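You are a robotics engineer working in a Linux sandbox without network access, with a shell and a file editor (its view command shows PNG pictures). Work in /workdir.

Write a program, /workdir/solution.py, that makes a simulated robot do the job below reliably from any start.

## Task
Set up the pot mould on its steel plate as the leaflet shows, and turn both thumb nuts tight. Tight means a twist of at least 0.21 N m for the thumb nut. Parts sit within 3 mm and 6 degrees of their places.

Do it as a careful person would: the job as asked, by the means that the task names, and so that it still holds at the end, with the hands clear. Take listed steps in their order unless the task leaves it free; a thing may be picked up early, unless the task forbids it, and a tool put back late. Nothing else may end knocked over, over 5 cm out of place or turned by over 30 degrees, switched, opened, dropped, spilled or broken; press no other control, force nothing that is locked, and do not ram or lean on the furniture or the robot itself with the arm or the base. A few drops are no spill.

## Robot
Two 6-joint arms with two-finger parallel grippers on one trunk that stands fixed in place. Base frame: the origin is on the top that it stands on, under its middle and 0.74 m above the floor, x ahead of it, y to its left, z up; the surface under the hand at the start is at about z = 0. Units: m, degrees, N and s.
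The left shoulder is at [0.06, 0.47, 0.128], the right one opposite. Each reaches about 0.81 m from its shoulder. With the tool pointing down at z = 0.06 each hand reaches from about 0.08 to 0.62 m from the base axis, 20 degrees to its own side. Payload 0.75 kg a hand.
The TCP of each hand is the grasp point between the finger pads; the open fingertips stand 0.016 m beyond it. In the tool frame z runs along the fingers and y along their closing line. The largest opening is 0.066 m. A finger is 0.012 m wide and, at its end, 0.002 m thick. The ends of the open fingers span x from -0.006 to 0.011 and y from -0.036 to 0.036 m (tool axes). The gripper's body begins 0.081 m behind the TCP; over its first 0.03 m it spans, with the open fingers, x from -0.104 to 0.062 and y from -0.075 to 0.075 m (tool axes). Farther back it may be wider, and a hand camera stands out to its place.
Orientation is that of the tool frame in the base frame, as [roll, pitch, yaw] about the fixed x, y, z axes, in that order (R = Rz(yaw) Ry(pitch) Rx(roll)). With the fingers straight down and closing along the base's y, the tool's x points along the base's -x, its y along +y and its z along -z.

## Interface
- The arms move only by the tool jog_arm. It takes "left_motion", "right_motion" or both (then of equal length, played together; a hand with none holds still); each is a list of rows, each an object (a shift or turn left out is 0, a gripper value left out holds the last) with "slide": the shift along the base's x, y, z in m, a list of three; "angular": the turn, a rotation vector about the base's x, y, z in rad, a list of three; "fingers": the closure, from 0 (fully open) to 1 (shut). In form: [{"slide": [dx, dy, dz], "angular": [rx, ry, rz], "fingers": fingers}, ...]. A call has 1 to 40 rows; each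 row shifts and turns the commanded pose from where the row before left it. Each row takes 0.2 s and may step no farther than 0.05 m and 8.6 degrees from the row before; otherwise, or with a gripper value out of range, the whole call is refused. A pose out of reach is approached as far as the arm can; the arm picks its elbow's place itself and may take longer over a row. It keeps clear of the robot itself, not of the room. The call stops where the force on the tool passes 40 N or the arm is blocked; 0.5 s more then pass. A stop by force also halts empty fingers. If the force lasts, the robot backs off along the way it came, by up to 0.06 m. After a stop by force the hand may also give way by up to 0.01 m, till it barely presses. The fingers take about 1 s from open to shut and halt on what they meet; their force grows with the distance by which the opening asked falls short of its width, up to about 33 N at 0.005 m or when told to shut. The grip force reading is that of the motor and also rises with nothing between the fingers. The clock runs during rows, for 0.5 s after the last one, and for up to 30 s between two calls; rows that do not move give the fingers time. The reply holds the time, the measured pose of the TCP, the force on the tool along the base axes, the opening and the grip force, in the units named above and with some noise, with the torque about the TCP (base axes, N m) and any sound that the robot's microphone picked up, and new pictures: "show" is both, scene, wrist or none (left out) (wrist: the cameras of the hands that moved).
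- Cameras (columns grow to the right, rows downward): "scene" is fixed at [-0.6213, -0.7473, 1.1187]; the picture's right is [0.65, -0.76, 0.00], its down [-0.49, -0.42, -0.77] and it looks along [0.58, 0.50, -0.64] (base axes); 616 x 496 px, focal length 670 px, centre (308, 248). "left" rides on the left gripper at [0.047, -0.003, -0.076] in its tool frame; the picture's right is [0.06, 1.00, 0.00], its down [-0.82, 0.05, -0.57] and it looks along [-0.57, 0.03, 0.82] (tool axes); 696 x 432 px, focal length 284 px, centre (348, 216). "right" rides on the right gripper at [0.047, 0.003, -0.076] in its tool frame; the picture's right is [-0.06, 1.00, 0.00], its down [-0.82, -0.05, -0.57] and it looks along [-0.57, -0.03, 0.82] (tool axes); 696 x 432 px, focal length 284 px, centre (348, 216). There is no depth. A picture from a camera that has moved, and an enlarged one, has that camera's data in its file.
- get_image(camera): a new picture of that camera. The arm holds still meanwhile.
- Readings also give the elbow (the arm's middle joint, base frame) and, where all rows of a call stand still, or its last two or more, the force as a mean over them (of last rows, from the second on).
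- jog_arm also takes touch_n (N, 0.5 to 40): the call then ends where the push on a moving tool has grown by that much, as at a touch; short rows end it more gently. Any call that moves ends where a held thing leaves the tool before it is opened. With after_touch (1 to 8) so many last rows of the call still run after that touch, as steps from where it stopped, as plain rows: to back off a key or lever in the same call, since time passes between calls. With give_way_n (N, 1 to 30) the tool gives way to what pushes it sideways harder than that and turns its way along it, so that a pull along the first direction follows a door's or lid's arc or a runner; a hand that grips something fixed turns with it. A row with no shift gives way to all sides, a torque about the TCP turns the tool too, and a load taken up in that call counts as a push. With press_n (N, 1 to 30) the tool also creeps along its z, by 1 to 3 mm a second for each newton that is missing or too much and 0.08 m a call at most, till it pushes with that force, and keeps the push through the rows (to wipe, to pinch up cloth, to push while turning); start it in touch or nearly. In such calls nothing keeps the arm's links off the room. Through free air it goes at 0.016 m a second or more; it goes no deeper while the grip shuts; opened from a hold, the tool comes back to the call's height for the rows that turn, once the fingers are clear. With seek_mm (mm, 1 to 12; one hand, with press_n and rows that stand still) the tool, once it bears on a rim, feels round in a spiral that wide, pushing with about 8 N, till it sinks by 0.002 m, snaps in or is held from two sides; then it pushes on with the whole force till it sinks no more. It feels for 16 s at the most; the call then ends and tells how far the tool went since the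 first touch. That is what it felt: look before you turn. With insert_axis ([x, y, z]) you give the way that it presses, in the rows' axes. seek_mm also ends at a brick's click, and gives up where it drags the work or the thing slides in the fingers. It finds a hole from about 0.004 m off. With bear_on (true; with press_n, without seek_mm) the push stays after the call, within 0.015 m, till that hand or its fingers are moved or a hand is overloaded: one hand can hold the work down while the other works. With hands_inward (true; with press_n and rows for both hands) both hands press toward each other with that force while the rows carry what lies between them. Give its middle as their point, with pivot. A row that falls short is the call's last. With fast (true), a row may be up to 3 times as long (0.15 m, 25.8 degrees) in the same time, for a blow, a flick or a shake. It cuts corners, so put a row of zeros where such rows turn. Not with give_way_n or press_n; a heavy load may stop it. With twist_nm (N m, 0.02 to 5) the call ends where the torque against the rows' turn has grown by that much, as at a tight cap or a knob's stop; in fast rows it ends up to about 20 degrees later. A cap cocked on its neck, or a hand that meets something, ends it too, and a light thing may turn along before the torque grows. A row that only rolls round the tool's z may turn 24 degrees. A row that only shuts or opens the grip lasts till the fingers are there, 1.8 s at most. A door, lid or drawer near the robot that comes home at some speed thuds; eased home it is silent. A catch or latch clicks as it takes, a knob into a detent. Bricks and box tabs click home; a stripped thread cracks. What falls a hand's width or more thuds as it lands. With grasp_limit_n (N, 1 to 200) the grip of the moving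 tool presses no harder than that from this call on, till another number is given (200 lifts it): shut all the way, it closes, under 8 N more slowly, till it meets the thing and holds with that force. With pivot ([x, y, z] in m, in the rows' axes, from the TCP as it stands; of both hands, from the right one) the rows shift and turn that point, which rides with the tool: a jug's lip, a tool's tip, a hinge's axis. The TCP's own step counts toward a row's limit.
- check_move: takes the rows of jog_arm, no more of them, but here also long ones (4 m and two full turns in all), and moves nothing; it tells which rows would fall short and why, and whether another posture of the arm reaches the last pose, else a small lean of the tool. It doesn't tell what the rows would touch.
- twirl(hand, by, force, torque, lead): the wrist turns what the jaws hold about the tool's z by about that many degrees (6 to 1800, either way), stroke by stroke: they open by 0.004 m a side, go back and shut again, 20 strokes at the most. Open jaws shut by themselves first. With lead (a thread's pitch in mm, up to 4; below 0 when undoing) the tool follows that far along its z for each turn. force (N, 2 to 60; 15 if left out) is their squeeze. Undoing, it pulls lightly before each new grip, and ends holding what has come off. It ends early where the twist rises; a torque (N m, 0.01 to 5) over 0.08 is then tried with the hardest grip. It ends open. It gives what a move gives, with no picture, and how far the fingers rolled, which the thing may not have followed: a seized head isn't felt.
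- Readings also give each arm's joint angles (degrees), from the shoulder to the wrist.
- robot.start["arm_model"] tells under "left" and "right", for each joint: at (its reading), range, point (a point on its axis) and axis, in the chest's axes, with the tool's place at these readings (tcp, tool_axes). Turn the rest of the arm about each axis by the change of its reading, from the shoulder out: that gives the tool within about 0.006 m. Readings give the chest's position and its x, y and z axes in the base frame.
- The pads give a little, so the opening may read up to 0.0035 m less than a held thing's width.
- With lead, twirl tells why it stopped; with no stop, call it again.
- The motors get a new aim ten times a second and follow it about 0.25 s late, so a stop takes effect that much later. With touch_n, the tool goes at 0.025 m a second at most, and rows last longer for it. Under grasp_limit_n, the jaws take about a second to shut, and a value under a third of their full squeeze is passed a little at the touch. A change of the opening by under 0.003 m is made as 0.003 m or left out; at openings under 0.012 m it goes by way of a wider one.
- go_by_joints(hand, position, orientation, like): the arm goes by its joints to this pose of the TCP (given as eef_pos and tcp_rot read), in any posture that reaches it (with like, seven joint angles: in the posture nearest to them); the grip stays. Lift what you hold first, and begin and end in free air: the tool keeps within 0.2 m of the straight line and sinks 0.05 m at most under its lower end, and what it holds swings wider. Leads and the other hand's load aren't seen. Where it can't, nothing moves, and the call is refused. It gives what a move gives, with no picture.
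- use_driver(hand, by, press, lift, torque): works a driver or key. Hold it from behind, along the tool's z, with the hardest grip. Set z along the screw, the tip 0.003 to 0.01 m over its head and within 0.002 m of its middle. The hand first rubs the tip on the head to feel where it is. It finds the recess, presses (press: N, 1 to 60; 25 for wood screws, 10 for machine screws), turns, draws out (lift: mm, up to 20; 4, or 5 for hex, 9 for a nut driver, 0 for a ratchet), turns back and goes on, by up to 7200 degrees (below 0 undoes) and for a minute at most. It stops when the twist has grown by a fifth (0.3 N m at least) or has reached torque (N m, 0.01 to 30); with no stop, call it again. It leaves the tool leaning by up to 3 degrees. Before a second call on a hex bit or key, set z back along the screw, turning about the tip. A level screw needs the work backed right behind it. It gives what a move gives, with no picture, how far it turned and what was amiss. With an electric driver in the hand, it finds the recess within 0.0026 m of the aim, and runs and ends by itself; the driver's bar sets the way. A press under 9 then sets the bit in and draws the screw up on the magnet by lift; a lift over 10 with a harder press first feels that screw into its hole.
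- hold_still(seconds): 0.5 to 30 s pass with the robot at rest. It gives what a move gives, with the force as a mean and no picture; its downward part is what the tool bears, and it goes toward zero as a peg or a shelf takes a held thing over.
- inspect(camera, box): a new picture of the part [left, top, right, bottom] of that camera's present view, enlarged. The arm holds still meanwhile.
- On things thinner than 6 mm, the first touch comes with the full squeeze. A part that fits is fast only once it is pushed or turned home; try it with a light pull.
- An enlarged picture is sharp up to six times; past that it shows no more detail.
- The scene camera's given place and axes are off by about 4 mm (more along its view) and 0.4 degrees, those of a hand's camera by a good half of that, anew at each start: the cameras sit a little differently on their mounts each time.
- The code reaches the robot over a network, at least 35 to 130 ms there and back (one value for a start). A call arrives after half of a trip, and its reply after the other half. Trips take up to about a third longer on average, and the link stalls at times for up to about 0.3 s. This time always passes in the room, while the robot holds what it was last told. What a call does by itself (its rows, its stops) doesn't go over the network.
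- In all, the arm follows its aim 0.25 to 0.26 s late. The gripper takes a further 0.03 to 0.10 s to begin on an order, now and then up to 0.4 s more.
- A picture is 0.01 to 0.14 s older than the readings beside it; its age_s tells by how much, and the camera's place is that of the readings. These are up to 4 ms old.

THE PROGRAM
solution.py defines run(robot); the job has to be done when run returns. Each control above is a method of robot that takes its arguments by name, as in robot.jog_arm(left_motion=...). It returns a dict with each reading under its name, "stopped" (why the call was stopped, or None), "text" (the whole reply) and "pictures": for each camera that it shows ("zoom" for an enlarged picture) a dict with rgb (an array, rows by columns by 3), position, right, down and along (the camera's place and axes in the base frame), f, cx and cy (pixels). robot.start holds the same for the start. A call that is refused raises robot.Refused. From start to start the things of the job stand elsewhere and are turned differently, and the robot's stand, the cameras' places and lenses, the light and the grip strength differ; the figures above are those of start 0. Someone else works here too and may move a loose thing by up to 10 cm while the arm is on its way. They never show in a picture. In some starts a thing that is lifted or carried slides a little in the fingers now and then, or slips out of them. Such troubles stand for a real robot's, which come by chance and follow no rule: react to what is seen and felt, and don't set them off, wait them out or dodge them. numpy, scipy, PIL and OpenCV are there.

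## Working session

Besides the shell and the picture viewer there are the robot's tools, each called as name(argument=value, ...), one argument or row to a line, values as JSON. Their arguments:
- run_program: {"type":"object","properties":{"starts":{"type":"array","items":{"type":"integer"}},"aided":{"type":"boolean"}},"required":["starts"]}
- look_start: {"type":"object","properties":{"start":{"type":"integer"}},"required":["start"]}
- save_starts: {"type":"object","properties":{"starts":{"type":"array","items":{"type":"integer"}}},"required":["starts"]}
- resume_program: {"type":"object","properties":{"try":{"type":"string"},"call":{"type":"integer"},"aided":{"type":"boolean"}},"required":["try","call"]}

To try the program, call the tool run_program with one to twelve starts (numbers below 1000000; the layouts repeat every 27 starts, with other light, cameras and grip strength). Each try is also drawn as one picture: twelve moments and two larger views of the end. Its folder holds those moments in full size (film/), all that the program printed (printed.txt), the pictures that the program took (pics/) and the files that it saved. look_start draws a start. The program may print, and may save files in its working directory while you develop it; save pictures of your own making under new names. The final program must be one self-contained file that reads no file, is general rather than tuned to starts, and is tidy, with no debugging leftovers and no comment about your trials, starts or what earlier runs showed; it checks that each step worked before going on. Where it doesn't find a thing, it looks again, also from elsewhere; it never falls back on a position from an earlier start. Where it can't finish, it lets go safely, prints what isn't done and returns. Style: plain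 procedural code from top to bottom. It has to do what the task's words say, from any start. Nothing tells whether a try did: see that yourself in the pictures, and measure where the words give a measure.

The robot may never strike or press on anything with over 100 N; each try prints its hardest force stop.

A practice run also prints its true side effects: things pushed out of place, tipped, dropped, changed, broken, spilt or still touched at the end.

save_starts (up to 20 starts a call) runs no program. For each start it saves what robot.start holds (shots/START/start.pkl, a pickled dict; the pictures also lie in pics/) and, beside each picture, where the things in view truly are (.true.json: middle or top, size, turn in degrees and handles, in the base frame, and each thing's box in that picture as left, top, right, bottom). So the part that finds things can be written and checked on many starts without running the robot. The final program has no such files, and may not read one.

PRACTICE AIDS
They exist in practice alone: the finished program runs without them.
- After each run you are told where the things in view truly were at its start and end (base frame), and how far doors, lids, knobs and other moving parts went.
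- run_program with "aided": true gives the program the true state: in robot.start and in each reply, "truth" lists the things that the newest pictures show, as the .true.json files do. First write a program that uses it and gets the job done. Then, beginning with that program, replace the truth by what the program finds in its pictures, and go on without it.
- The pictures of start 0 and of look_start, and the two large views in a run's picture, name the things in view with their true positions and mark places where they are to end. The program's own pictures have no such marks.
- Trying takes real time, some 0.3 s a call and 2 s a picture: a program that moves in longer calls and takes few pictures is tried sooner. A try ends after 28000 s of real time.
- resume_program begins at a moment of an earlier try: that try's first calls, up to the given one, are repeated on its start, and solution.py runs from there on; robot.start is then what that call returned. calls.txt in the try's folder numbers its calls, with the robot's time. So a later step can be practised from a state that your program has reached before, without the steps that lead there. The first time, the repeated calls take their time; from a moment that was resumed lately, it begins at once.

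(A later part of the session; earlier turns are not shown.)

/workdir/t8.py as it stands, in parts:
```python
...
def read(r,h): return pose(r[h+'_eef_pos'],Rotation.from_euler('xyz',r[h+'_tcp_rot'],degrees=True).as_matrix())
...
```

View /workdir/v/e191.png

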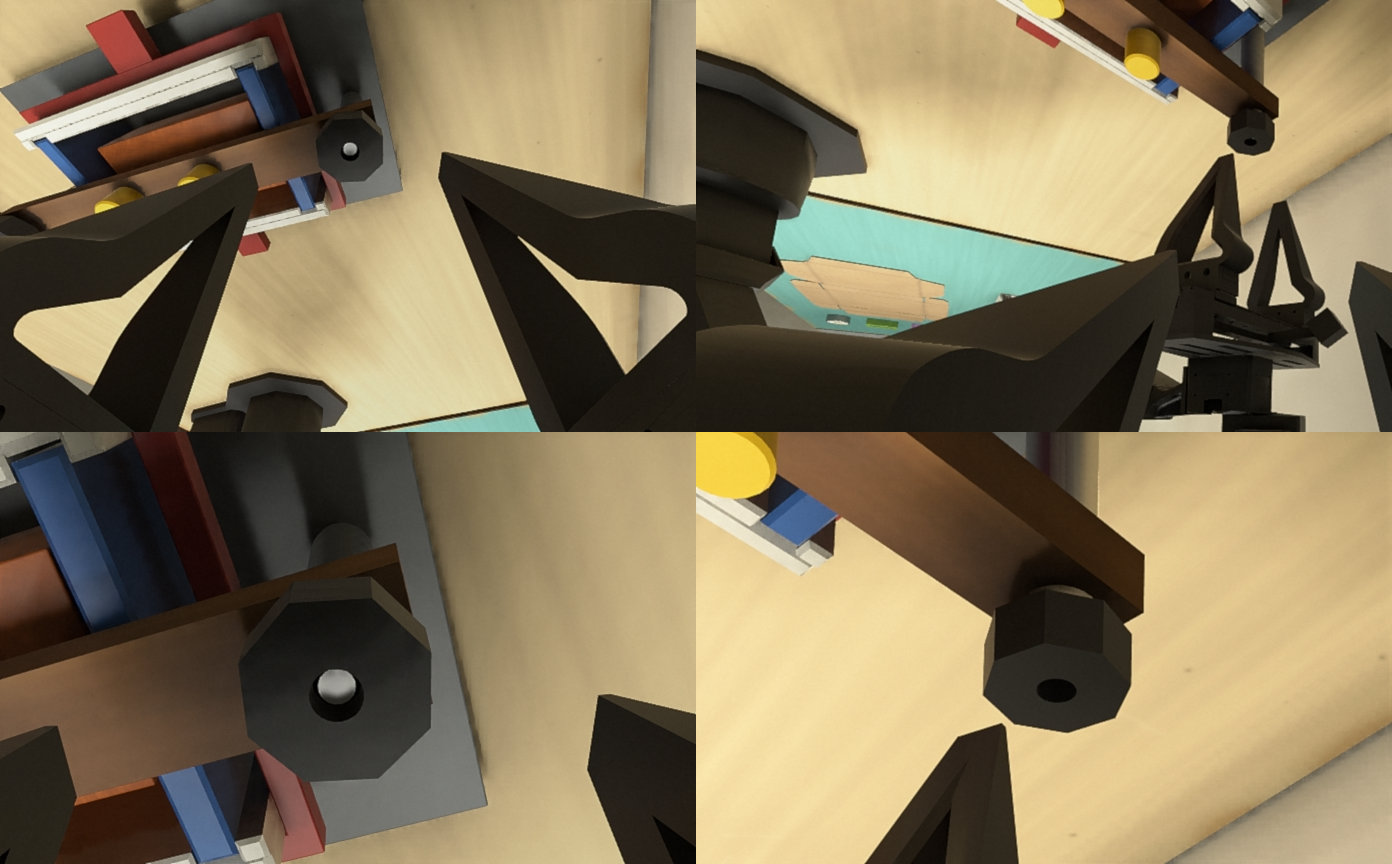

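run_program(
  starts=[196,197,198,199,200,202,203,204],
)

```text
start 196: the program ran to its end; ended at 2040 s after 945 calls; force stops 0; side effects: none; picture: runs/066_start196/film.png
truly, at the start (base frame, m): mould plate middle [0.326, -0.064, 0.051], turned -83.0 degrees; mould core middle [0.21, -0.37, 0.023], turned 111.0 degrees; long wall middle [0.133, 0.242, 0.031], turned -76.0 degrees; end wall middle [0.324, 0.332, 0.031], turned -92.0 degrees; long wall middle [0.269, 0.238, 0.031], turned 73.0 degrees; end wall middle [0.337, 0.195, 0.031], turned -79.0 degrees; collar middle [0.48, -0.358, 0.006], turned -121.0 degrees; clamp bar middle [0.151, -0.1, 0.007], turned 86.0 degrees; drain pin middle [0.365, 0.395, 0.03], turned 125.0 degrees; drain pin middle [0.396, 0.124, 0.03], turned -21.0 degrees; thumb nut middle [0.466, -0.052, 0.009], turned 98.0 degrees; thumb nut middle [0.262, 0.124, 0.009], turned -79.0 degrees; pin holder middle [0.418, 0.305, 0.011], turned -90.0 degrees; leaflet middle [0.597, 0.236, 0.133], turned -90.0 degrees
truly, at the end (base frame, m): mould plate middle [0.326, -0.064, 0.051], turned -83.0 degrees; mould core middle [0.326, -0.064, 0.033], turned 97.0 degrees; long wall middle [0.374, -0.059, 0.041], turned 97.0 degrees; end wall middle [0.334, -0.13, 0.041], turned -174.0 degrees; long wall middle [0.28, -0.069, 0.041], turned -83.0 degrees; end wall middle [0.319, 0.002, 0.041], turned -174.0 degrees; collar middle [0.328, -0.064, 0.046], turned -83.0 degrees; clamp bar middle [0.327, -0.064, 0.079], turned 96.0 degrees; drain pin middle [0.324, -0.038, 0.074], turned 85.0 degrees; drain pin middle [0.33, -0.089, 0.074], turned -18.0 degrees; thumb nut middle [0.339, -0.171, 0.095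], turned 75.0 degrees; thumb nut middle [0.314, 0.043, 0.095], turned -127.0 degrees; pin holder middle [0.418, 0.305, 0.011], turned -90.0 degrees; leaflet middle [0.597, 0.236, 0.133], turned -90.0 degrees
Setback: the end wall has slid too far in the fingers
Setback: the bar has slipped out of the fingers
The mould is set up and both nuts are tight.

start 197: the program ran to its end; ended at 1868 s after 889 calls; force stops 0; side effects: none; picture: runs/066_start197/film.png
truly, at the start (base frame, m): mould plate middle [0.331, -0.088, 0.051], turned -83.0 degrees; mould core middle [0.154, -0.255, 0.023], turned -47.0 degrees; long wall middle [0.149, 0.228, 0.031], turned 53.0 degrees; end wall middle [0.367, 0.167, 0.031], turned -73.0 degrees; long wall middle [0.269, 0.226, 0.031], turned 84.0 degrees; end wall middle [0.325, 0.131, 0.031], turned -90.0 degrees; collar middle [0.419, -0.357, 0.006], turned -3.0 degrees; clamp bar middle [0.146, -0.02, 0.007], turned -101.0 degrees; drain pin middle [0.357, 0.413, 0.03], turned -37.0 degrees; drain pin middle [0.467, 0.174, 0.03], turned 168.0 degrees; thumb nut middle [0.43, 0.113, 0.009], turned 158.0 degrees; thumb nut middle [0.491, -0.114, 0.009], turned 98.0 degrees; pin holder middle [0.418, 0.305, 0.011], turned -90.0 degrees; leaflet middle [0.594, 0.25, 0.133], turned -90.0 degrees
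truly, at the end (base frame, m): mould plate middle [0.331, -0.088, 0.051], turned -83.0 degrees; mould core middle [0.331, -0.088, 0.033], turned -84.0 degrees; long wall middle [0.283, -0.093, 0.041], turned -83.0 degrees; end wall middle [0.323, -0.022, 0.041], turned -174.0 degrees; long wall middle [0.379, -0.083, 0.041], turned 97.0 degrees; end wall middle [0.338, -0.154, 0.041], turned -174.0 degrees; collar middle [0.331, -0.088, 0.046], turned -83.0 degrees; clamp bar middle [0.331, -0.087, 0.079], turned -83.0 degrees; drain pin middle [0.334, -0.114, 0.074], turned 163.0 degrees; drain pin middle [0.328, -0.062, 0.074], turned 150.0 degrees; thumb nut middle [0.318, 0.019, 0.095], turned 103.0 degrees; thumb nut middle [0.344, -0.195, 0.095], turned 71.0 degrees; pin holder middle [0.418, 0.305, 0.011], turned -90.0 degrees; leaflet middle [0.594, 0.25, 0.133], turned -90.0 degrees
The mould is set up and both nuts are tight.

start 198: the program ran to its end; ended at 1760 s after 808 calls; force stops 0; side effects: none; picture: runs/066_start198/film.png
truly, at the start (base frame, m): mould plate middle [0.297, -0.001, 0.051], turned -90.0 degrees; mould core middle [0.02, -0.18, 0.023], turned 13.0 degrees; long wall middle [-0.005, 0.171, 0.031], turned 149.0 degrees; end wall middle [0.315, 0.28, 0.031], turned -78.0 degrees; long wall middle [0.214, 0.261, 0.031], turned -69.0 degrees; end wall middle [0.272, 0.224, 0.031], turned -92.0 degrees; collar middle [0.359, -0.27, 0.006], turned 16.0 degrees; clamp bar middle [0.157, 0.048, 0.007], turned 89.0 degrees; drain pin middle [0.365, 0.18, 0.03], turned -49.0 degrees; drain pin middle [0.135, 0.249, 0.03], turned -136.0 degrees; thumb nut middle [0.248, 0.437, 0.009], turned 42.0 degrees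; thumb nut middle [0.452, -0.121, 0.009], turned -42.0 degrees; leaflet middle [0.51, 0.311, 0.133], turned -92.0 degrees; pin holder middle [0.368, 0.355, 0.011], turned -90.0 degrees
truly, at the end (base frame, m): mould plate middle [0.297, 0.0, 0.051], turned -90.0 degrees; mould core middle [0.297, 0.0, 0.033], turned -90.0 degrees; long wall middle [0.345, 0.0, 0.041], turned 90.0 degrees; end wall middle [0.297, 0.066, 0.041], turned 0.0 degrees; long wall middle [0.249, 0.0, 0.041], turned -90.0 degrees; end wall middle [0.297, -0.066, 0.041], turned 0.0 degrees; collar middle [0.297, 0.0, 0.046], turned 90.0 degrees; clamp bar middle [0.297, 0.001, 0.079], turned 90.0 degrees; drain pin middle [0.298, 0.026, 0.074], turned -79.0 degrees; drain pin middle [0.297, -0.025, 0.074], turned 145.0 degrees; thumb nut middle [0.298, 0.108, 0.095], turned -24.0 degrees; thumb nut middle [0.297, -0.108, 0.095], turned -69.0 degrees; leaflet middle [0.51, 0.311, 0.133], turned -92.0 degrees; pin holder middle [0.368, 0.355, 0.011], turned -90.0 degrees
The mould is set up and both nuts are tight.

start 199: the program ran to its end; ended at 2094 s after 931 calls; force stops 0; side effects: none; picture: runs/066_start199/film.png
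truly, at the start (base frame, m): mould plate middle [0.343, -0.048, 0.051], turned -78.0 degrees; mould core middle [0.125, -0.183, 0.023], turned -1.0 degrees; long wall middle [0.217, 0.275, 0.031], turned -92.0 degrees; end wall middle [0.297, 0.309, 0.031], turned -96.0 degrees; long wall middle [0.124, 0.139, 0.031], turned -4.0 degrees; end wall middle [0.447, 0.16, 0.031], turned -88.0 degrees; collar middle [0.414, -0.339, 0.006], turned 104.0 degrees; clamp bar middle [0.208, -0.05, 0.007], turned -90.0 degrees; drain pin middle [0.355, 0.441, 0.03], turned 163.0 degrees; drain pin middle [0.115, 0.259, 0.03], turned 125.0 degrees; thumb nut middle [0.321, 0.192, 0.009], turned 69.0 degrees; thumb nut middle [0.515, 0.005, 0.009], turned 82.0 degrees; pin holder middle [0.418, 0.305, 0.011], turned -90.0 degrees; leaflet middle [0.594, 0.25, 0.133], turned -90.0 degrees
truly, at the end (base frame, m): mould plate middle [0.343, -0.048, 0.051], turned -78.0 degrees; mould core middle [0.343, -0.048, 0.033], turned -78.0 degrees; long wall middle [0.39, -0.039, 0.041], turned 102.0 degrees; end wall middle [0.33, 0.017, 0.041], turned -168.0 degrees; long wall middle [0.296, -0.058, 0.041], turned -79.0 degrees; end wall middle [0.356, -0.113, 0.041], turned -169.0 degrees; collar middle [0.343, -0.048, 0.046], turned 101.0 degrees; clamp bar middle [0.344, -0.049, 0.079], turned -78.0 degrees; drain pin middle [0.338, -0.023, 0.074], turned 116.0 degrees; drain pin middle [0.348, -0.074, 0.074], turned 51.0 degrees; thumb nut middle [0.321, 0.058, 0.095], turned 30.0 degrees; thumb nut middle [0.365, -0.154, 0.095], turned 32.0 degrees; pin holder middle [0.418, 0.305, 0.011], turned -90.0 degrees; leaflet middle [0.594, 0.25, 0.133], turned -90.0 degrees
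The mould is set up and both nuts are tight.

start 200: the program ran to its end; ended at 1692 s after 810 calls; force stops 0; side effects: none; picture: runs/066_start200/film.png
truly, at the start (base frame, m): mould plate middle [0.277, 0.006, 0.051], turned -92.0 degrees; mould core middle [0.021, -0.242, 0.023], turned 112.0 degrees; long wall middle [0.049, 0.252, 0.031], turned 159.0 degrees; end wall middle [0.267, 0.332, 0.031], turned -105.0 degrees; long wall middle [0.193, 0.291, 0.031], turned -87.0 degrees; end wall middle [0.395, 0.102, 0.031], turned -87.0 degrees; collar middle [0.437, -0.304, 0.006], turned -173.0 degrees; clamp bar middle [0.146, -0.018, 0.007], turned -97.0 degrees; drain pin middle [0.264, 0.2, 0.03], turned 138.0 degrees; drain pin middle [0.443, -0.04, 0.03], turned 81.0 degrees; thumb nut middle [0.373, 0.206, 0.009], turned -10.0 degrees; thumb nut middle [0.494, -0.067, 0.009], turned -25.0 degrees; leaflet middle [0.541, 0.234, 0.133], turned -90.0 degrees; pin holder middle [0.368, 0.355, 0.011], turned -90.0 degrees
truly, at the end (base frame, m): mould plate middle [0.277, 0.006, 0.051], turned -92.0 degrees; mould core middle [0.277, 0.006, 0.033], turned 88.0 degrees; long wall middle [0.229, 0.008, 0.041], turned -92.0 degrees; end wall middle [0.28, 0.072, 0.041], turned 178.0 degrees; long wall middle [0.325, 0.005, 0.041], turned 88.0 degrees; end wall middle [0.274, -0.06, 0.041], turned -2.0 degrees; collar middle [0.276, 0.007, 0.046], turned -92.0 degrees; clamp bar middle [0.277, 0.007, 0.079], turned -92.0 degrees; drain pin middle [0.279, 0.033, 0.074], turned 135.0 degrees; drain pin middle [0.276, -0.019, 0.074], turned 95.0 degrees; thumb nut middle [0.281, 0.114, 0.095], turned -73.0 degrees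; thumb nut middle [0.273, -0.102, 0.095], turned -25.0 degrees; pin holder middle [0.368, 0.355, 0.011], turned -90.0 degrees; leaflet middle [0.541, 0.234, 0.133], turned -90.0 degrees
The mould is set up and both nuts are tight.

start 202: the program ran to its end; ended at 3082 s after 1441 calls; force stops 0; side effects: none; picture: runs/066_start202/film.png
truly, at the start (base frame, m): mould plate middle [0.329, -0.051, 0.051], turned -92.0 degrees; mould core middle [0.012, -0.244, 0.023], turned -85.0 degrees; long wall middle [0.123, 0.24, 0.031], turned -45.0 degrees; end wall middle [0.303, 0.297, 0.031], turned -106.0 degrees; long wall middle [0.208, 0.227, 0.031], turned -91.0 degrees; end wall middle [0.269, 0.151, 0.031], turned -85.0 degrees; collar middle [0.321, -0.33, 0.006], turned 111.0 degrees; clamp bar middle [0.177, -0.053, 0.007], turned -99.0 degrees; drain pin middle [0.414, 0.181, 0.03], turned -48.0 degrees; thumb nut middle [0.38, 0.122, 0.009], turned 98.0 degrees; thumb nut middle [0.489, -0.068, 0.009], turned -110.0 degrees; pin holder middle [0.368, 0.305, 0.011], turned -90.0 degrees; leaflet middle [0.546, 0.307, 0.133], turned -90.0 degrees
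truly, at the end (base frame, m): mould plate middle [0.329, -0.051, 0.051], turned -92.0 degrees; mould core middle [0.329, -0.051, 0.033], turned -92.0 degrees; long wall middle [0.376, -0.052, 0.041], turned 88.0 degrees; end wall middle [0.326, -0.117, 0.041], turned -1.0 degrees; long wall middle [0.281, -0.049, 0.041], turned -92.0 degrees; end wall middle [0.33, 0.015, 0.041], turned -2.0 degrees; collar middle [0.329, -0.051, 0.046], turned -92.0 degrees; clamp bar middle [0.33, -0.051, 0.079], turned -92.0 degrees; drain pin middle [0.329, -0.077, 0.074], turned -109.0 degrees; drain pin middle [0.33, -0.025, 0.074], turned -69.0 degrees; thumb nut middle [0.332, 0.057, 0.095], turned 50.0 degrees; thumb nut middle [0.326, -0.159, 0.095], turned 95.0 degrees; pin holder middle [0.368, 0.305, 0.011], turned -90.0 degrees; leaflet middle [0.546, 0.307, 0.133], turned -90.0 degrees
Setback: the end wall has slipped out of the fingers
Setback: a long wall has fallen over
Setback: the collar has slid too far in the fingers
Setback: a long wall has fallen over
The mould is set up and both nuts are tight.

start 203: the program ran to its end; ended at 1784 s after 871 calls; force stops 0; side effects: none; picture: runs/066_start203/film.png
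truly, at the start (base frame, m): mould plate middle [0.411, -0.045, 0.051], turned -85.0 degrees; mould core middle [0.14, -0.093, 0.023], turned 131.0 degrees; long wall middle [0.084, 0.102, 0.031], turned 12.0 degrees; end wall middle [0.324, 0.241, 0.031], turned -124.0 degrees; long wall middle [0.229, 0.325, 0.031], turned -4.0 degrees; end wall middle [0.398, 0.162, 0.031], turned -124.0 degrees; collar middle [0.582, -0.301, 0.006], turned 98.0 degrees; clamp bar middle [0.283, -0.003, 0.007], turned -87.0 degrees; drain pin middle [0.127, 0.242, 0.03], turned 48.0 degrees; drain pin middle [0.228, 0.379, 0.03], turned -178.0 degrees; thumb nut middle [0.21, 0.43, 0.009], turned -130.0 degrees; thumb nut middle [0.404, 0.385, 0.009], turned 77.0 degrees; pin holder middle [0.468, 0.355, 0.011], turned -90.0 degrees; leaflet middle [0.64, 0.336, 0.133], turned -91.0 degrees
truly, at the end (base frame, m): mould plate middle [0.411, -0.045, 0.051], turned -85.0 degrees; mould core middle [0.411, -0.045, 0.033], turned 95.0 degrees; long wall middle [0.363, -0.049, 0.041], turned -85.0 degrees; end wall middle [0.416, -0.111, 0.041], turned -175.0 degrees; long wall middle [0.459, -0.04, 0.041], turned 95.0 degrees; end wall middle [0.405, 0.021, 0.041], turned -175.0 degrees; collar middle [0.411, -0.045, 0.046], turned 95.0 degrees; clamp bar middle [0.411, -0.045, 0.079], turned -85.0 degrees; drain pin middle [0.414, -0.071, 0.074], turned -26.0 degrees; drain pin middle [0.409, -0.019, 0.074], turned -146.0 degrees; thumb nut middle [0.421, -0.152, 0.095], turned 115.0 degrees; thumb nut middle [0.401, 0.063, 0.095], turned 25.0 degrees; pin holder middle [0.468, 0.355, 0.011], turned -90.0 degrees; leaflet middle [0.64, 0.336, 0.133], turned -91.0 degrees
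The mould is set up and both nuts are tight.

start 204: the program ran to its end; ended at 1853 s after 853 calls; force stops 0; side effects: none; picture: runs/066_start204/film.png
truly, at the start (base frame, m): mould plate middle [0.355, -0.059, 0.051], turned -75.0 degrees; mould core middle [0.105, -0.152, 0.023], turned -122.0 degrees; long wall middle [0.216, 0.22, 0.031], turned -90.0 degrees; end wall middle [0.334, 0.278, 0.031], turned -114.0 degrees; long wall middle [0.125, 0.194, 0.031], turned -109.0 degrees; end wall middle [0.362, 0.161, 0.031], turned -107.0 degrees; collar middle [0.445, -0.363, 0.006], turned -16.0 degrees; clamp bar middle [0.213, -0.1, 0.007], turned -89.0 degrees; drain pin middle [0.281, 0.254, 0.03], turned -69.0 degrees; drain pin middle [0.262, 0.37, 0.03], turned 150.0 degrees; thumb nut middle [0.276, 0.171, 0.009], turned -140.0 degrees; thumb nut middle [0.328, 0.425, 0.009], turned 113.0 degrees; pin holder middle [0.418, 0.305, 0.011], turned -90.0 degrees; leaflet middle [0.597, 0.209, 0.133], turned -91.0 degrees
truly, at the end (base frame, m): mould plate middle [0.355, -0.059, 0.051], turned -75.0 degrees; mould core middle [0.356, -0.059, 0.033], turned -75.0 degrees; long wall middle [0.31, -0.071, 0.041], turned -75.0 degrees; end wall middle [0.338, 0.005, 0.041], turned -165.0 degrees; long wall middle [0.401, -0.046, 0.041], turned 105.0 degrees; end wall middle [0.373, -0.122, 0.041], turned -165.0 degrees; collar middle [0.355, -0.059, 0.046], turned -75.0 degrees; clamp bar middle [0.355, -0.058, 0.079], turned -75.0 degrees; drain pin middle [0.349, -0.034, 0.074], turned -82.0 degrees; drain pin middle [0.363, -0.084, 0.074], turned 142.0 degrees; thumb nut middle [0.384, -0.163, 0.095], turned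 142.0 degrees; thumb nut middle [0.327, 0.045, 0.095], turned 37.0 degrees; pin holder middle [0.418, 0.305, 0.011], turned -90.0 degrees; leaflet middle [0.597, 0.209, 0.133], turned -91.0 degrees
The mould is set up and both nuts are tight.
```

View /workdir/runs/066_start202/film.png

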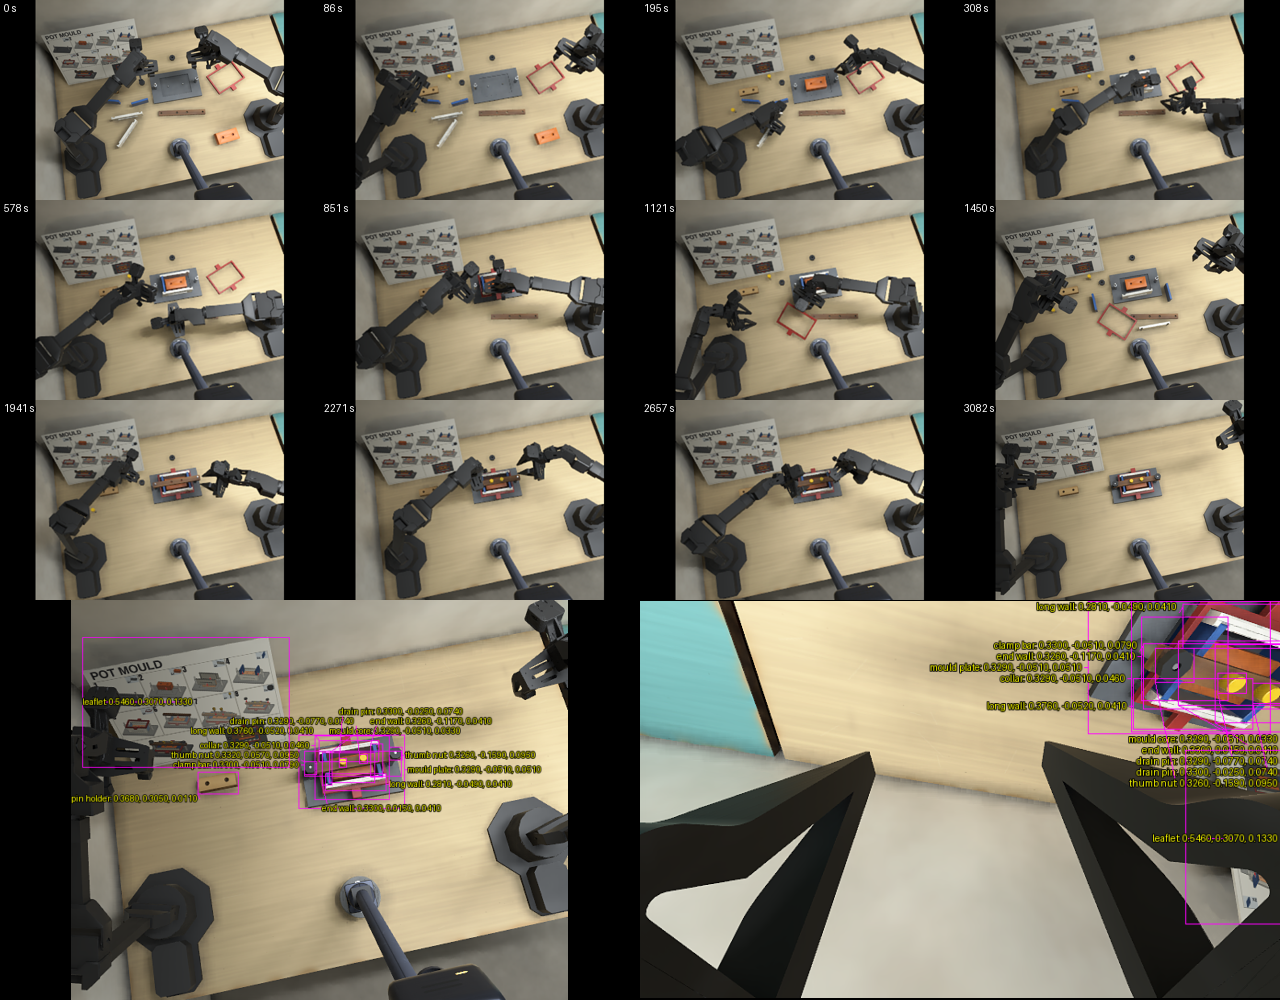

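```bash
cd /workdir && ls runs/066_start202/pics/*.png | wc -l; grep -n "get_image\|inspect" runs/066_start202/calls.txt | awk '{split($1,a,":"); printf "%s@%d ", a[2], $2} END{print ""}' | cut -c1-3500
```

```text
562
5@11 6@12 7@12 10@22 12@26 14@30 16@36 18@40 21@49 23@53 25@57 27@63 29@67 32@78 33@78 34@79 35@79 38@92 39@92 42@100 43@101 46@119 47@120 57@146 58@146 64@162 65@162 67@165 68@165 70@167 71@167 76@172 77@172 81@179 82@179 85@188 86@190 96@215 97@215 102@229 103@229 105@233 106@233 108@236 109@236 111@238 112@238 116@243 117@243 122@251 123@252 126@262 127@264 136@285 137@285 141@296 142@296 144@298 145@299 147@302 148@303 153@315 154@315 156@318 157@318 161@322 162@322 164@325 165@325 167@328 168@328 170@330 171@330 176@339 177@339 180@348 181@349 190@370 191@370 196@381 197@381 201@390 202@390 204@393 205@393 210@402 211@402 214@412 215@413 230@442 233@450 237@464 238@465 239@465 242@478 243@478 245@484 246@484 248@488 249@488 252@496 253@497 255@503 256@503 260@523 261@524 270@545 271@545 274@551 275@551 279@555 280@555 284@562 285@562 288@573 289@574 298@597 299@597 303@607 304@607 306@612 307@612 309@615 310@615 315@624 316@624 319@634 320@635 329@655 330@655 334@668 335@668 339@682 340@682 342@687 343@687 347@697 348@697 350@702 353@710 357@723 358@723 359@724 362@737 363@737 365@745 366@745 368@750 369@750 372@758 373@758 375@762 376@762 380@785 381@786 390@807 391@807 397@825 398@826 400@831 401@831 405@841 406@841 411@851 414@858 417@867 420@875 423@882 426@891 430@903 431@903 432@903 435@917 436@917 438@934 439@934 441@938 442@938 445@946 446@946 448@950 449@950 452@964 453@964 455@968 456@968 459@977 460@977 462@981 463@981 466@994 467@994 469@999 470@999 473@1007 474@1007 476@1011 477@1011 481@1034 482@1035 491@1055 492@1056 493@1058 494@1059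 497@1066 498@1066 501@1076 502@1076 507@1091 508@1091 511@1101 512@1101 516@1114 517@1114 520@1124 521@1124 524@1129 525@1129 529@1137 530@1137 532@1145 535@1154 539@1168 540@1168 541@1168 544@1181 545@1181 547@1191 548@1191 550@1198 551@1198 554@1206 555@1206 557@1210 558@1210 562@1233 563@1234 566@1240 567@1241 577@1265 578@1265 581@1270 582@1271 587@1275 588@1276 592@1282 593@1282 596@1293 597@1293 600@1305 601@1306 610@1330 611@1331 614@1336 615@1336 619@1340 620@1340 624@1346 625@1347 628@1356 629@1357 632@1364 633@1366 644@1390 645@1390 648@1396 649@1396 652@1408 653@1408 656@1413 657@1413 661@1417 662@1417 666@1424 667@1424 669@1429 672@1437 676@1450 677@1450 678@1450 681@1463 682@1463 684@1474 685@1474 687@1480 688@1480 691@1489 692@1489 694@1493 695@1493 699@1513 700@1515 709@1534 710@1534 714@1544 715@1544 717@1549 718@1549 720@1552 721@1552 725@1556 726@1556 728@1559 729@1559 731@1561 732@1561 734@1564 735@1564 740@1572 741@1572 744@1580 745@1582 754@1606 755@1606 759@1617 760@1617 762@1620 763@1620 767@1624 768@1624 773@1633 774@1633 777@1641 778@1642 787@1662 788@1663 791@1668 792@1669 794@1671 795@1671 800@1680 801@1680 804@1688 805@1689 816@1714 817@1714 822@1724 823@1724 827@1733 828@1733 830@1735 831@1735 836@1744 837@1744 840@1752 841@1753 850@1776 851@1776 856@1790 857@1790 859@1796 860@1796 864@1806 865@1806 868@1816 869@1818 871@1823 874@1830 878@1842 879@1843 880@1843 883@1855 884@1856 893@1880 894@1880 899@1893 900@1893 903@1902 904@1902 906@1905 907@1906 916@1916 917@1916 921@1924 922@1924 925@1932 926@1932 935@1951 936@1951 937@1951 938@1951 941@1958 942@1958 943@1958 944@1958 946@1963 947@1963 948@1963 949@1963 951@1967 952@1968 953@1968 954@1968 965@1981 966@1981 967@1981 968@1981 972@1991 973@1991 974@1991 975@1991 978@2001 979@2001 988@2021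 989@2021 990@2022 991@2022 997@2041 998@2041 999@2041 1000@2041 1002@2048 1003@2048 1004@2048 1005@2048 1007@2052 1008@
```

```bash
cd /workdir && python3 - <<'E'
import cv2,numpy as np,glob
def m(ns,out):
    ims=[]
    for n in ns:
        f=glob.glob(f'runs/066_start202/pics/{n:03d}_*.png')[0]
        im=cv2.resize(cv2.imread(f),(464,288)); cv2.putText(im,str(n),(5,20),0,0.7,(0,0,255),2); ims.append(im)
    cv2.imwrite(out,np.vstack([np.hstack(ims[i:i+4]) for i in range(0,len(ims),4)]))
m([334,335,339,340,342,343,347,348,372,373,375,376,397,398,405,406],'v/e202.png')
E
```

```text
Traceback (most recent call last):
  File "<stdin>", line 8, in <module>
  File "<stdin>", line 5, in m
IndexError: list index out of range
```

View /workdir/v/e202.png

```text
The path /workdir/v/e202.png does not exist. Please provide a valid path.
```

```bash
cd /workdir && ls runs/066_start202/pics/ | grep png | sort -n | sed -n 100,175p | tr '\n' ' '
```

```text
282_left.png 283_zoom.png 285_left.png 286_zoom.png 290_right.png 291_zoom.png 293_right.png 294_zoom.png 299_zoom.png 300_left.png 309_left.png 310_zoom.png 314_left.png 315_zoom.png 319_left.png 320_zoom.png 324_left.png 325_zoom.png 328_zoom.png 329_right.png 339_right.png 340_zoom.png 344_right.png 345_zoom.png 348_right.png 349_zoom.png 351_right.png 352_zoom.png 357_right.png 358_zoom.png 361_zoom.png 362_right.png 372_right.png 373_zoom.png 377_right.png 378_zoom.png 383_right.png 384_zoom.png 386_right.png 387_zoom.png 391_right.png 392_zoom.png 394_left.png 397_right.png 402_left.png 403_right.png 404_scene.png 407_left.png 408_right.png 410_left.png 411_zoom.png 413_left.png 414_zoom.png 417_right.png 418_zoom.png 420_right.png 422_zoom.png 426_zoom.png 427_right.png 437_right.png 438_zoom.png 444_right.png 445_zoom.png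 447_right.png 448_zoom.png 452_right.png 453_zoom.png 459_left.png 462_right.png 465_left.png 468_right.png 471_left.png 474_right.png 479_left.png 480_right.png 481_scene.png 
```

```bash
cd /workdir && python3 - <<'E'
import cv2,numpy as np,glob
def m(ns,out):
    ims=[]
    for n in ns:
        f=glob.glob(f'runs/066_start202/pics/{n:03d}_*.png')[0]
        im=cv2.resize(cv2.imread(f),(464,288)); cv2.putText(im,str(n),(5,20),0,0.7,(0,0,255),2); ims.append(im)
    cv2.imwrite(out,np.vstack([np.hstack(ims[i:i+4]) for i in range(0,len(ims),4)]))
m([377,378,383,384,386,387,391,392,437,438,444,445,447,448,452,453],'v/e202.png')
E
```

```text
(no output)
```

View /workdir/v/e202.png

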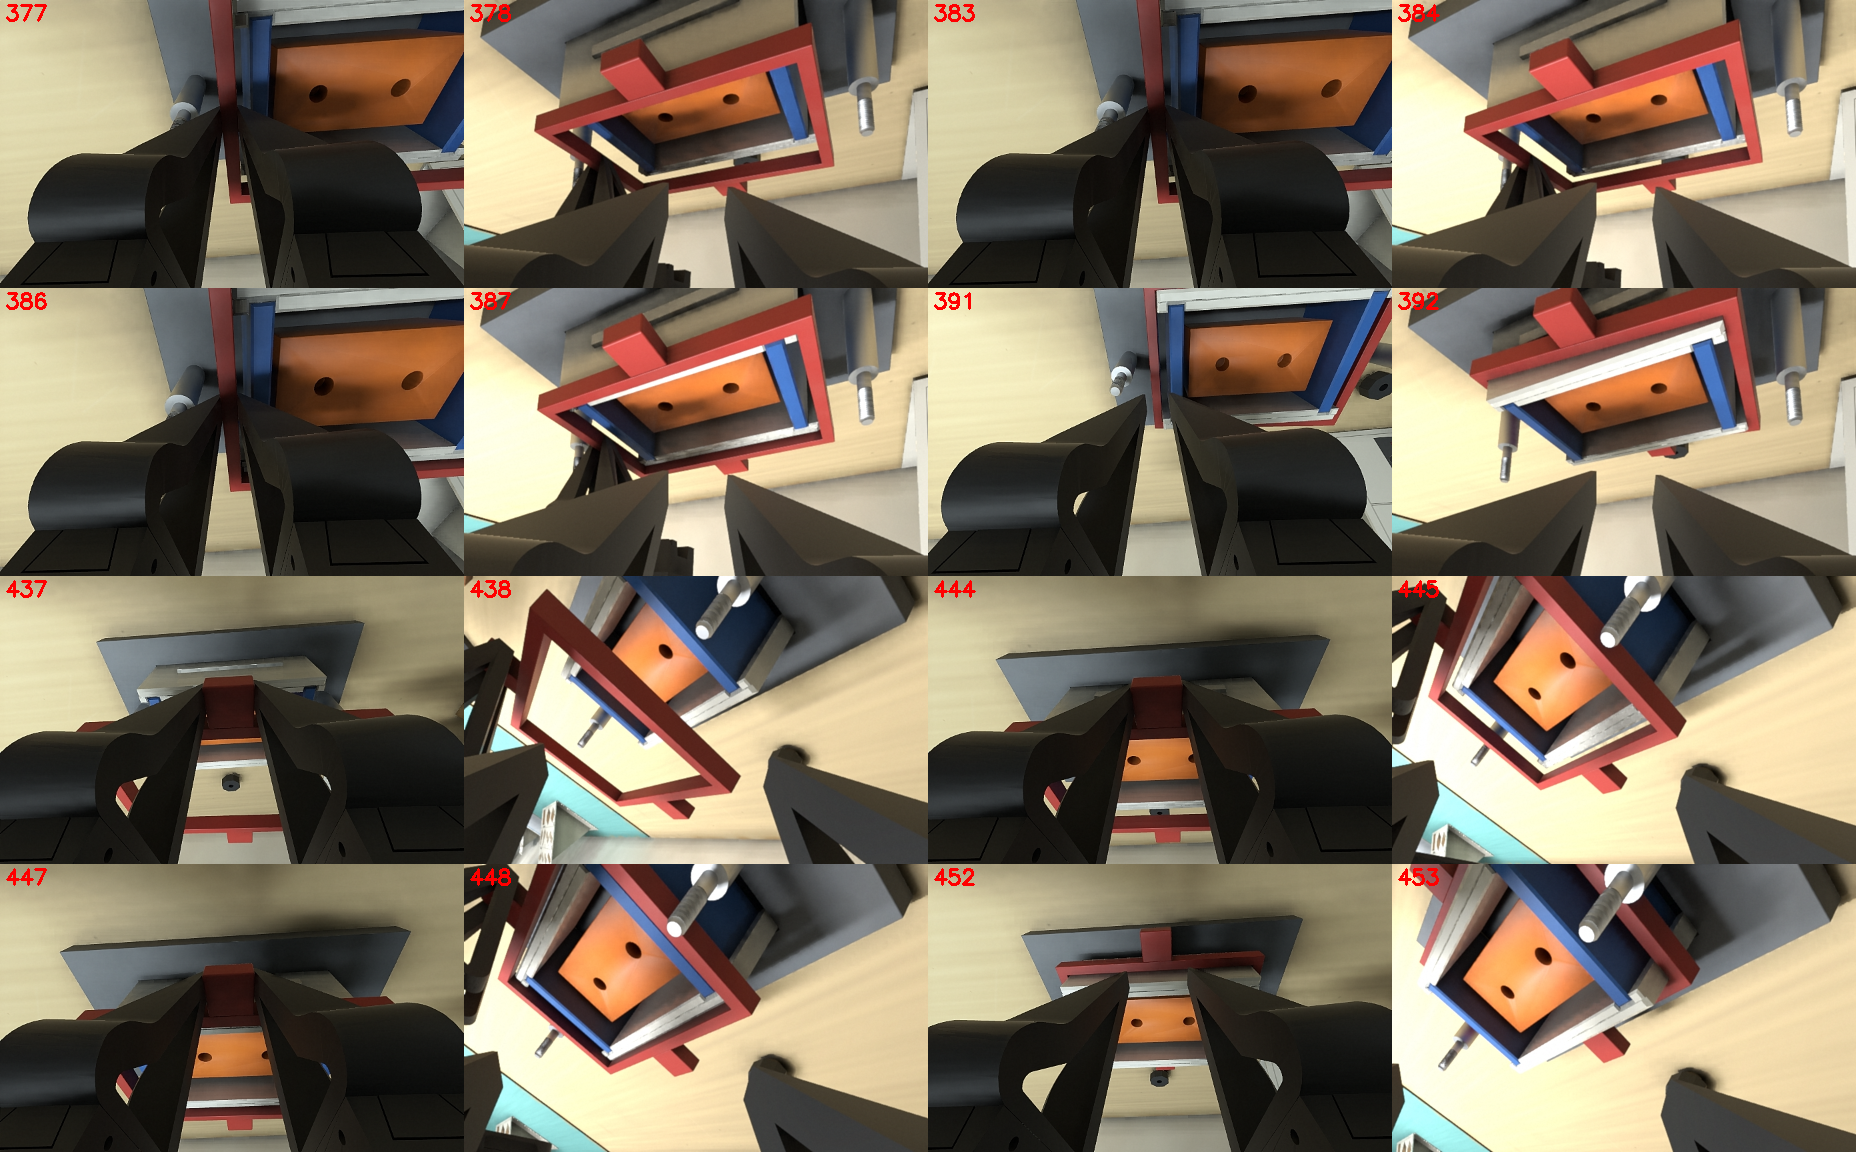

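```bash
cd /workdir && cat > t56.py <<'E'
import glob,re,numpy as np
rows=[];rows2=[]
for f in sorted(glob.glob('runs/0[56][0-9]_start*/log.txt')):
    L=open(f).read().split('\n')
    for i,l in enumerate(L):
        m=re.search(r'work (collar|end wall|long wall) .*?\[([\d. ]+)\] \[([\d. ]*)\] \[([\d. ]+)\]',l)
        if not m: continue
        own=np.array(m[2].split(),float); sh=np.array(m[3].split(),float); c=np.array(m[4].split(),float)[1:]
        nxt=' '.join(L[i+1:i+2]); rel='RESULT' in nxt; fell='fallen over' in nxt
        if m[1]=='collar' and len(sh)==6:
            w=[(s,n) for s,n in zip(sh[4:],c[4:]) if n>150]
            if w: rows.append((min(w),rel,fell,own.max(),f[5:-8],l[:8]))
        if fell: print('FELL',f[5:-8],l[:200])
rows.sort()
for r in rows[:15]: print(r)
print(len(rows),sum(r[1] for r in rows))
print('released:')
for r in [r for r in rows if r[1]][:10]: print(r)
print('collar shares after release',np.sort([r[3] for r in rows if r[1]])[:20])
E
python3 t56.py; grep -l "RESULT collar .* False" runs/0[56]*/log.txt | xargs grep -H "RESULT collar.*False" | cut -c1-150; sed -n 1,60p src/plan.py
```

```text
((np.float64(0.36), np.float64(263.0)), False, False, np.float64(0.84), '061_start201', '[756]   ')
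((np.float64(0.38), np.float64(359.0)), False, False, np.float64(0.78), '064_start181', '[655]   ')
((np.float64(0.4), np.float64(370.0)), False, False, np.float64(0.8), '054_start129', '[497]   ')
((np.float64(0.4), np.float64(382.0)), False, False, np.float64(0.74), '058_start145', '[569]   ')
((np.float64(0.41), np.float64(368.0)), False, False, np.float64(0.77), '063_start177', '[590]   ')
((np.float64(0.43), np.float64(366.0)), False, False, np.float64(0.81), '062_start169', '[596]   ')
((np.float64(0.44), np.float64(374.0)), False, False, np.float64(0.75), '063_start172', '[701]   ')
((np.float64(0.46), np.float64(257.0)), False, False, np.float64(0.86), '061_start201', '[761]   ')
((np.float64(0.46), np.float64(369.0)), False, False, np.float64(0.85), '053_start5055', '[658]   ')
((np.float64(0.47), np.float64(395.0)), False, False, np.float64(0.91), '062_start171', '[461]   ')
((np.float64(0.47), np.float64(559.0)), True, False, np.float64(0.91), '062_start163', '[659]   ')
((np.float64(0.48), np.float64(278.0)), False, False, np.float64(0.82), '054_start137', '[610]   ')
((np.float64(0.48), np.float64(348.0)), False, False, np.float64(0.74), '062_start169', '[582]   ')
((np.float64(0.48), np.float64(353.0)), False, False, np.float64(0.74), '062_start169', '[592]   ')
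((np.float64(0.48), np.float64(614.0)), True, False, np.float64(0.85), '064_start181', '[664]   ')
255 57
released:
((np.float64(0.47), np.float64(559.0)), True, False, np.float64(0.91), '062_start163', '[659]   ')
((np.float64(0.48), np.float64(614.0)), True, False, np.float64(0.85), '064_start181', '[664]   ')
((np.float64(0.53), np.float64(458.0)), True, False, np.float64(0.84), '058_start145', '[578]   ')
((np.float64(0.54), np.float64(445.0)), True, False, np.float64(0.87), '062_start169', '[605]   ')
((np.float64(0.54), np.float64(485.0)), True, False, np.float64(0.87), '054_start129', '[506]   ')
((np.float64(0.55), np.float64(477.0)), True, False, np.float64(0.86), '063_start172', '[710]   ')
((np.float64(0.56), np.float64(468.0)), True, False, np.float64(0.87), '061_start162', '[561]   ')
((np.float64(0.56), np.float64(938.0)), True, False, np.float64(0.87), '061_start201', '[771]   ')
((np.float64(0.57), np.float64(513.0)), True, False, np.float64(0.9), '053_start5032', '[606]   ')
((np.float64(0.57), np.float64(658.0)), True, False, np.float64(0.93), '064_start187', '[555]   ')
collar shares after release [0.6  0.84 0.84 0.85 0.85 0.86 0.87 0.87 0.87 0.87 0.88 0.89 0.9  0.9
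 0.9  0.9  0.9  0.91 0.91 0.91]
runs/063_start173/log.txt:k82 k83 [489]   RESULT collar True False   0.2   2.5  -1.2 /  2.4  -0.7  -0.2 
runs/063_start173/log.txt:k95 k96 [592]   RESULT collar False False  -0.1   3.8   0.3 / -1.1  -0.7   1.1 
# ---------------------------------------------------------------- choosing grips and viewpoints

PAD = np.array([2, 0, 6]) * MM
SIGHT_LEAN = 10
TILTS = (0, -10, 10, -20, 20, -28, 28, -36, 36, -45, 45)
SIDE_TILTS = [side + tilt for side in (90, -90) for tilt in (0, -15, 15, -30, 30)]
NUT_FLATS = np.arange(22.5, 360, 45)
# The turns that stand a part on end, or in which the round kinds lie.
ON_END = {"nut": [spin("x", 90) @ spin("z", side) for side in NUT_FLATS], "pin": [spin("y", 85)]}


def grips_on(width, release, places, headings=(0, 180), roll=0, cost=0.0, tilts=TILTS):
    """Tool poses in a part's frame with the pads' middle at these places, coming from its top rolled about its x.

    width lies between the pads, and the further opening release frees the part."""
    return [{"T": pose(np.array(place) * MM) @ spin("x", roll) @ spin("z", heading) @ spin("y", tilt) @ spin("x", 180)
             @ pose(-PAD), "width": width * MM, "free": min((width + release) * MM, FULL_OPENING),
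             "cost": cost + abs(spin("z", heading)[:3, 0] @ place) / 22 + (((tilt + 45) % 90 - 45) / 25) ** 2}
            for place in places for heading in headings for tilt in tilts]


def both_ways(xs, y, z):
    return [(sign * x, y, z) for x in xs for sign in ((1, -1) if x else (1,))]


def grips_all_round(width, height, depth, inset, xs):
    """The grips on the bottom and the sides of a block that has fallen over."""
    return (grips_on(width, 10, both_ways(xs, 0, depth), roll=180)
            + grips_on(height, 10, both_ways(xs, inset, height / 2), roll=-90)
            + grips_on(height, 10, both_ways(xs, -inset, height / 2), roll=90))


GRIPS = {
    "core": grips_on(56, 10, both_ways((0, 20, 38), 0, 33)) + grips_all_round(56, 46, 13, 12, (0, 25)),
    "long wall": grips_on(12, 7, both_ways((0, 15, 30, 50, 68), 0, 50)) + grips_all_round(12, 62, 12, 4, (0, 25, 50)),
    "end wall": grips_on(10, 6, both_ways((0, 12, 30), 0, 54)) + grips_all_round(10, 62, 10, 5, (0, 22)),
    "collar": (grips_on(7.9, 5, [place for y in (0, -15, 15, -32, 32) for place in both_ways([82.65], y, 12)], (90, 270))
               + grips_on(31.9, 8, [(0, -68.65, 12), (0, 68.65, 12)], cost=1)
               + grips_on(24, 8, [(0, -73, 10), (0, 73, 10)], (90, 270), cost=3)),
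    "bar": grips_on(26, 10, both_ways((0, 15, 45, 70), 0, 12)) + grips_all_round(26, 14, 2, 10, (0, 20, 45)),
    "pin": grips_on(17.8, 10, [(0, 0, 57)], range(0, 360, 30)) + grips_on(17.8, 10, [(0, 0, 50)], tilts=SIDE_TILTS),
    "nut": (grips_on(29.6, 9, [(0, 0, 17)], NUT_FLATS) + grips_on(29.6, 9, [(0, 0, 8)], NUT_FLATS, 180)
            + grips_on(29.6, 9, [(0, 0, 12)], NUT_FLATS, tilts=SIDE_TILTS)),
}

# These kinds are let go this far over their seats, to slide down by themselves: a hand would tip the long walls.
FALL = {"end wall": 0.042, "collar": 0.0255}


def strain(q):
    """A cost that grows as the joints near the ends of their ranges."""
    slack = np.degrees(np.minimum(q - LOWEST_JOINTS, HIGHEST_JOINTS - q))
    return (np.maximum(1 - slack / 18, 0) ** 2).sum() + (q[3] / 1.5) ** 2 + 0.2 * (q[5] / np.pi) ** 2


def off_part(tool, distance):
    """The tool's pose moved upward along the faces of its fingers."""
    way = np.array([0, 0, 1]) - tool[2, 1] * tool[:3, 1]
    return pose(tool[:3, 3] + distance * way / np.linalg.norm(way), tool[:3, :3])
```

```bash
cd /workdir && grep -B1 -h "SETBACK a long wall has fallen" runs/*/log.txt | grep -v "^--" | grep work | cut -c1-20,105-230 | head -30; grep -l "SETBACK a long wall has fallen" runs/*/log.txt | tr '\n' ' '; grep -c "fallen over" runs/059*/printed.txt; cat > t57.py <<'E'
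import glob,re,numpy as np
rows=[]
for f in sorted(glob.glob('runs/0[56][0-9]_start*/log.txt')):
    L=open(f).read().split('\n')
    for i,l in enumerate(L):
        m=re.search(r'work (end wall|long wall) .*?\[([\d. ]+)\] \[([\d. ]*)\] \[([\d. ]+)\] \[(.*)\]',l)
        if not m: continue
        sh=np.array(m[3].split(),float); c=np.array(m[4].split(),float)[1:]; nw=m[5].count('/')
        if nw and len(sh):
            w=[(float(s),float(n)) for s,n in zip(sh[-nw:],c[-nw:]) if n>150]
            if w: rows.append((min(w),'RESULT' in L[i+1],m[1],f[5:-8],l[:8]))
rows.sort(); print(len(rows))
for r in rows[:8]: print(r)
for r in [r for r in rows if r[1]][:8]: print(r)
E
python3 t57.py
```

```text
[1516]   work collar1 0.91] [0.96 0.91 0.56 0.93 0.3  0.84] [557. 395. 314. 226. 118. 721. 771.] []
[737]   work end wal89 0.89] [0.87 0.99 0.59 0.3 ] [329. 594. 348. 554. 994.] [' -0.2  -0.2   0.0 / -0.0   0.0   0.0', '  0.4   0.6   0.0 / -0.0  
[1981]   work end wa.63 0.64] [0.94 0.97 0.69 0.24 0.75] [311. 366. 357. 217. 613. 531.] ['  0.5  -1.5   0.0 /  0.0   0.0  -0.2', ' -0.2   0.2   0
[1363]   work end wa.76 0.76] [0.82 0.86 0.76 0.24] [386. 371. 336. 469. 451.] [' -0.1  -0.3  -0.0 /  0.0   0.0  -0.2', '  1.0  -1.7  -0.0 /  0.0 
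[685]   work end wal58 0.79] [0.87 0.81 0.87 0.66 0.2 ] [322. 248. 221.  87. 262. 582.] [' -0.3   0.1   0.0 / -0.0   0.0   0.1', ' -1.0  -0.6   0.
[632]   work collar  0.81] [0.93 0.77 0.62 0.87 0.32 0.94] [461. 379. 252. 206. 144. 835. 785.] []
[634]   work collar  0.24] [0.76 0.5  0.12 0.12 0.05 0.24] [654. 484. 254. 215.  86. 704. 912.] []
[2338]   work long w0.77 0.81] [0.89 0.81 0.11] [740. 597. 356. 648.] ['  0.2   0.8   0.0 /  0.0   0.0  -0.6']
[296]   work long wa.39 0.43] [0.8  0.47 0.21] [950. 587. 367. 712.] ['  0.0  -0.0  -0.0 / -0.0   0.0   0.6']
[1040]   work collar1 0.91] [0.87 0.81 0.47 0.79 0.87 0.22] [972. 510. 335. 157. 358. 653. 570.] []
[1160]   work end wa.69 0.7 ] [0.91 0.92 0.37 0.56] [339. 411. 206. 872. 247.] [' -0.3   0.0   0.0 /  0.0  -0.0  -0.0', '  0.3   0.0   0.0 / -0.0 
runs/031_start29/log.txt runs/037_start11/log.txt runs/037_start2/log.txt runs/037_start6/log.txt runs/037_start9/log.txt runs/039_start72/log.txt runs/039_start74/log.txt runs/039_start75/log.txt runs/044_start105/log.txt runs/044_start90/log.txt runs/048_start140/log.txt runs/059_start146/printed.txt:0
runs/059_start149/printed.txt:0
runs/059_start151/printed.txt:0
runs/059_start153/printed.txt:0
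runs/059_start154/printed.txt:0
runs/059_start155/printed.txt:0
runs/059_start156/printed.txt:0
runs/059_start157/printed.txt:0
966
((0.44, 288.0), False, 'end wall', '061_start161', '[541]   ')
((0.48, 328.0), False, 'end wall', '061_start161', '[556]   ')
((0.49, 316.0), False, 'end wall', '061_start161', '[553]   ')
((0.49, 318.0), True, 'end wall', '053_start5032', '[540]   ')
((0.51, 247.0), False, 'end wall', '064_start184', '[508]   ')
((0.54, 315.0), False, 'end wall', '053_start5032', '[528]   ')
((0.55, 303.0), False, 'end wall', '053_start5032', '[494]   ')
((0.55, 333.0), False, 'end wall', '054_start133', '[316]   ')
((0.49, 318.0), True, 'end wall', '053_start5032', '[540]   ')
((0.56, 311.0), True, 'end wall', '058_start164', '[553]   ')
((0.56, 608.0), True, 'end wall', '064_start183', '[723]   ')
((0.57, 288.0), True, 'end wall', '061_start161', '[565]   ')
((0.57, 302.0), True, 'end wall', '062_start169', '[544]   ')
((0.57, 362.0), True, 'end wall', '063_start177', '[517]   ')
((0.58, 281.0), True, 'end wall', '063_start172', '[630]   ')
((0.58, 307.0), True, 'end wall', '054_start133', '[327]   ')
```

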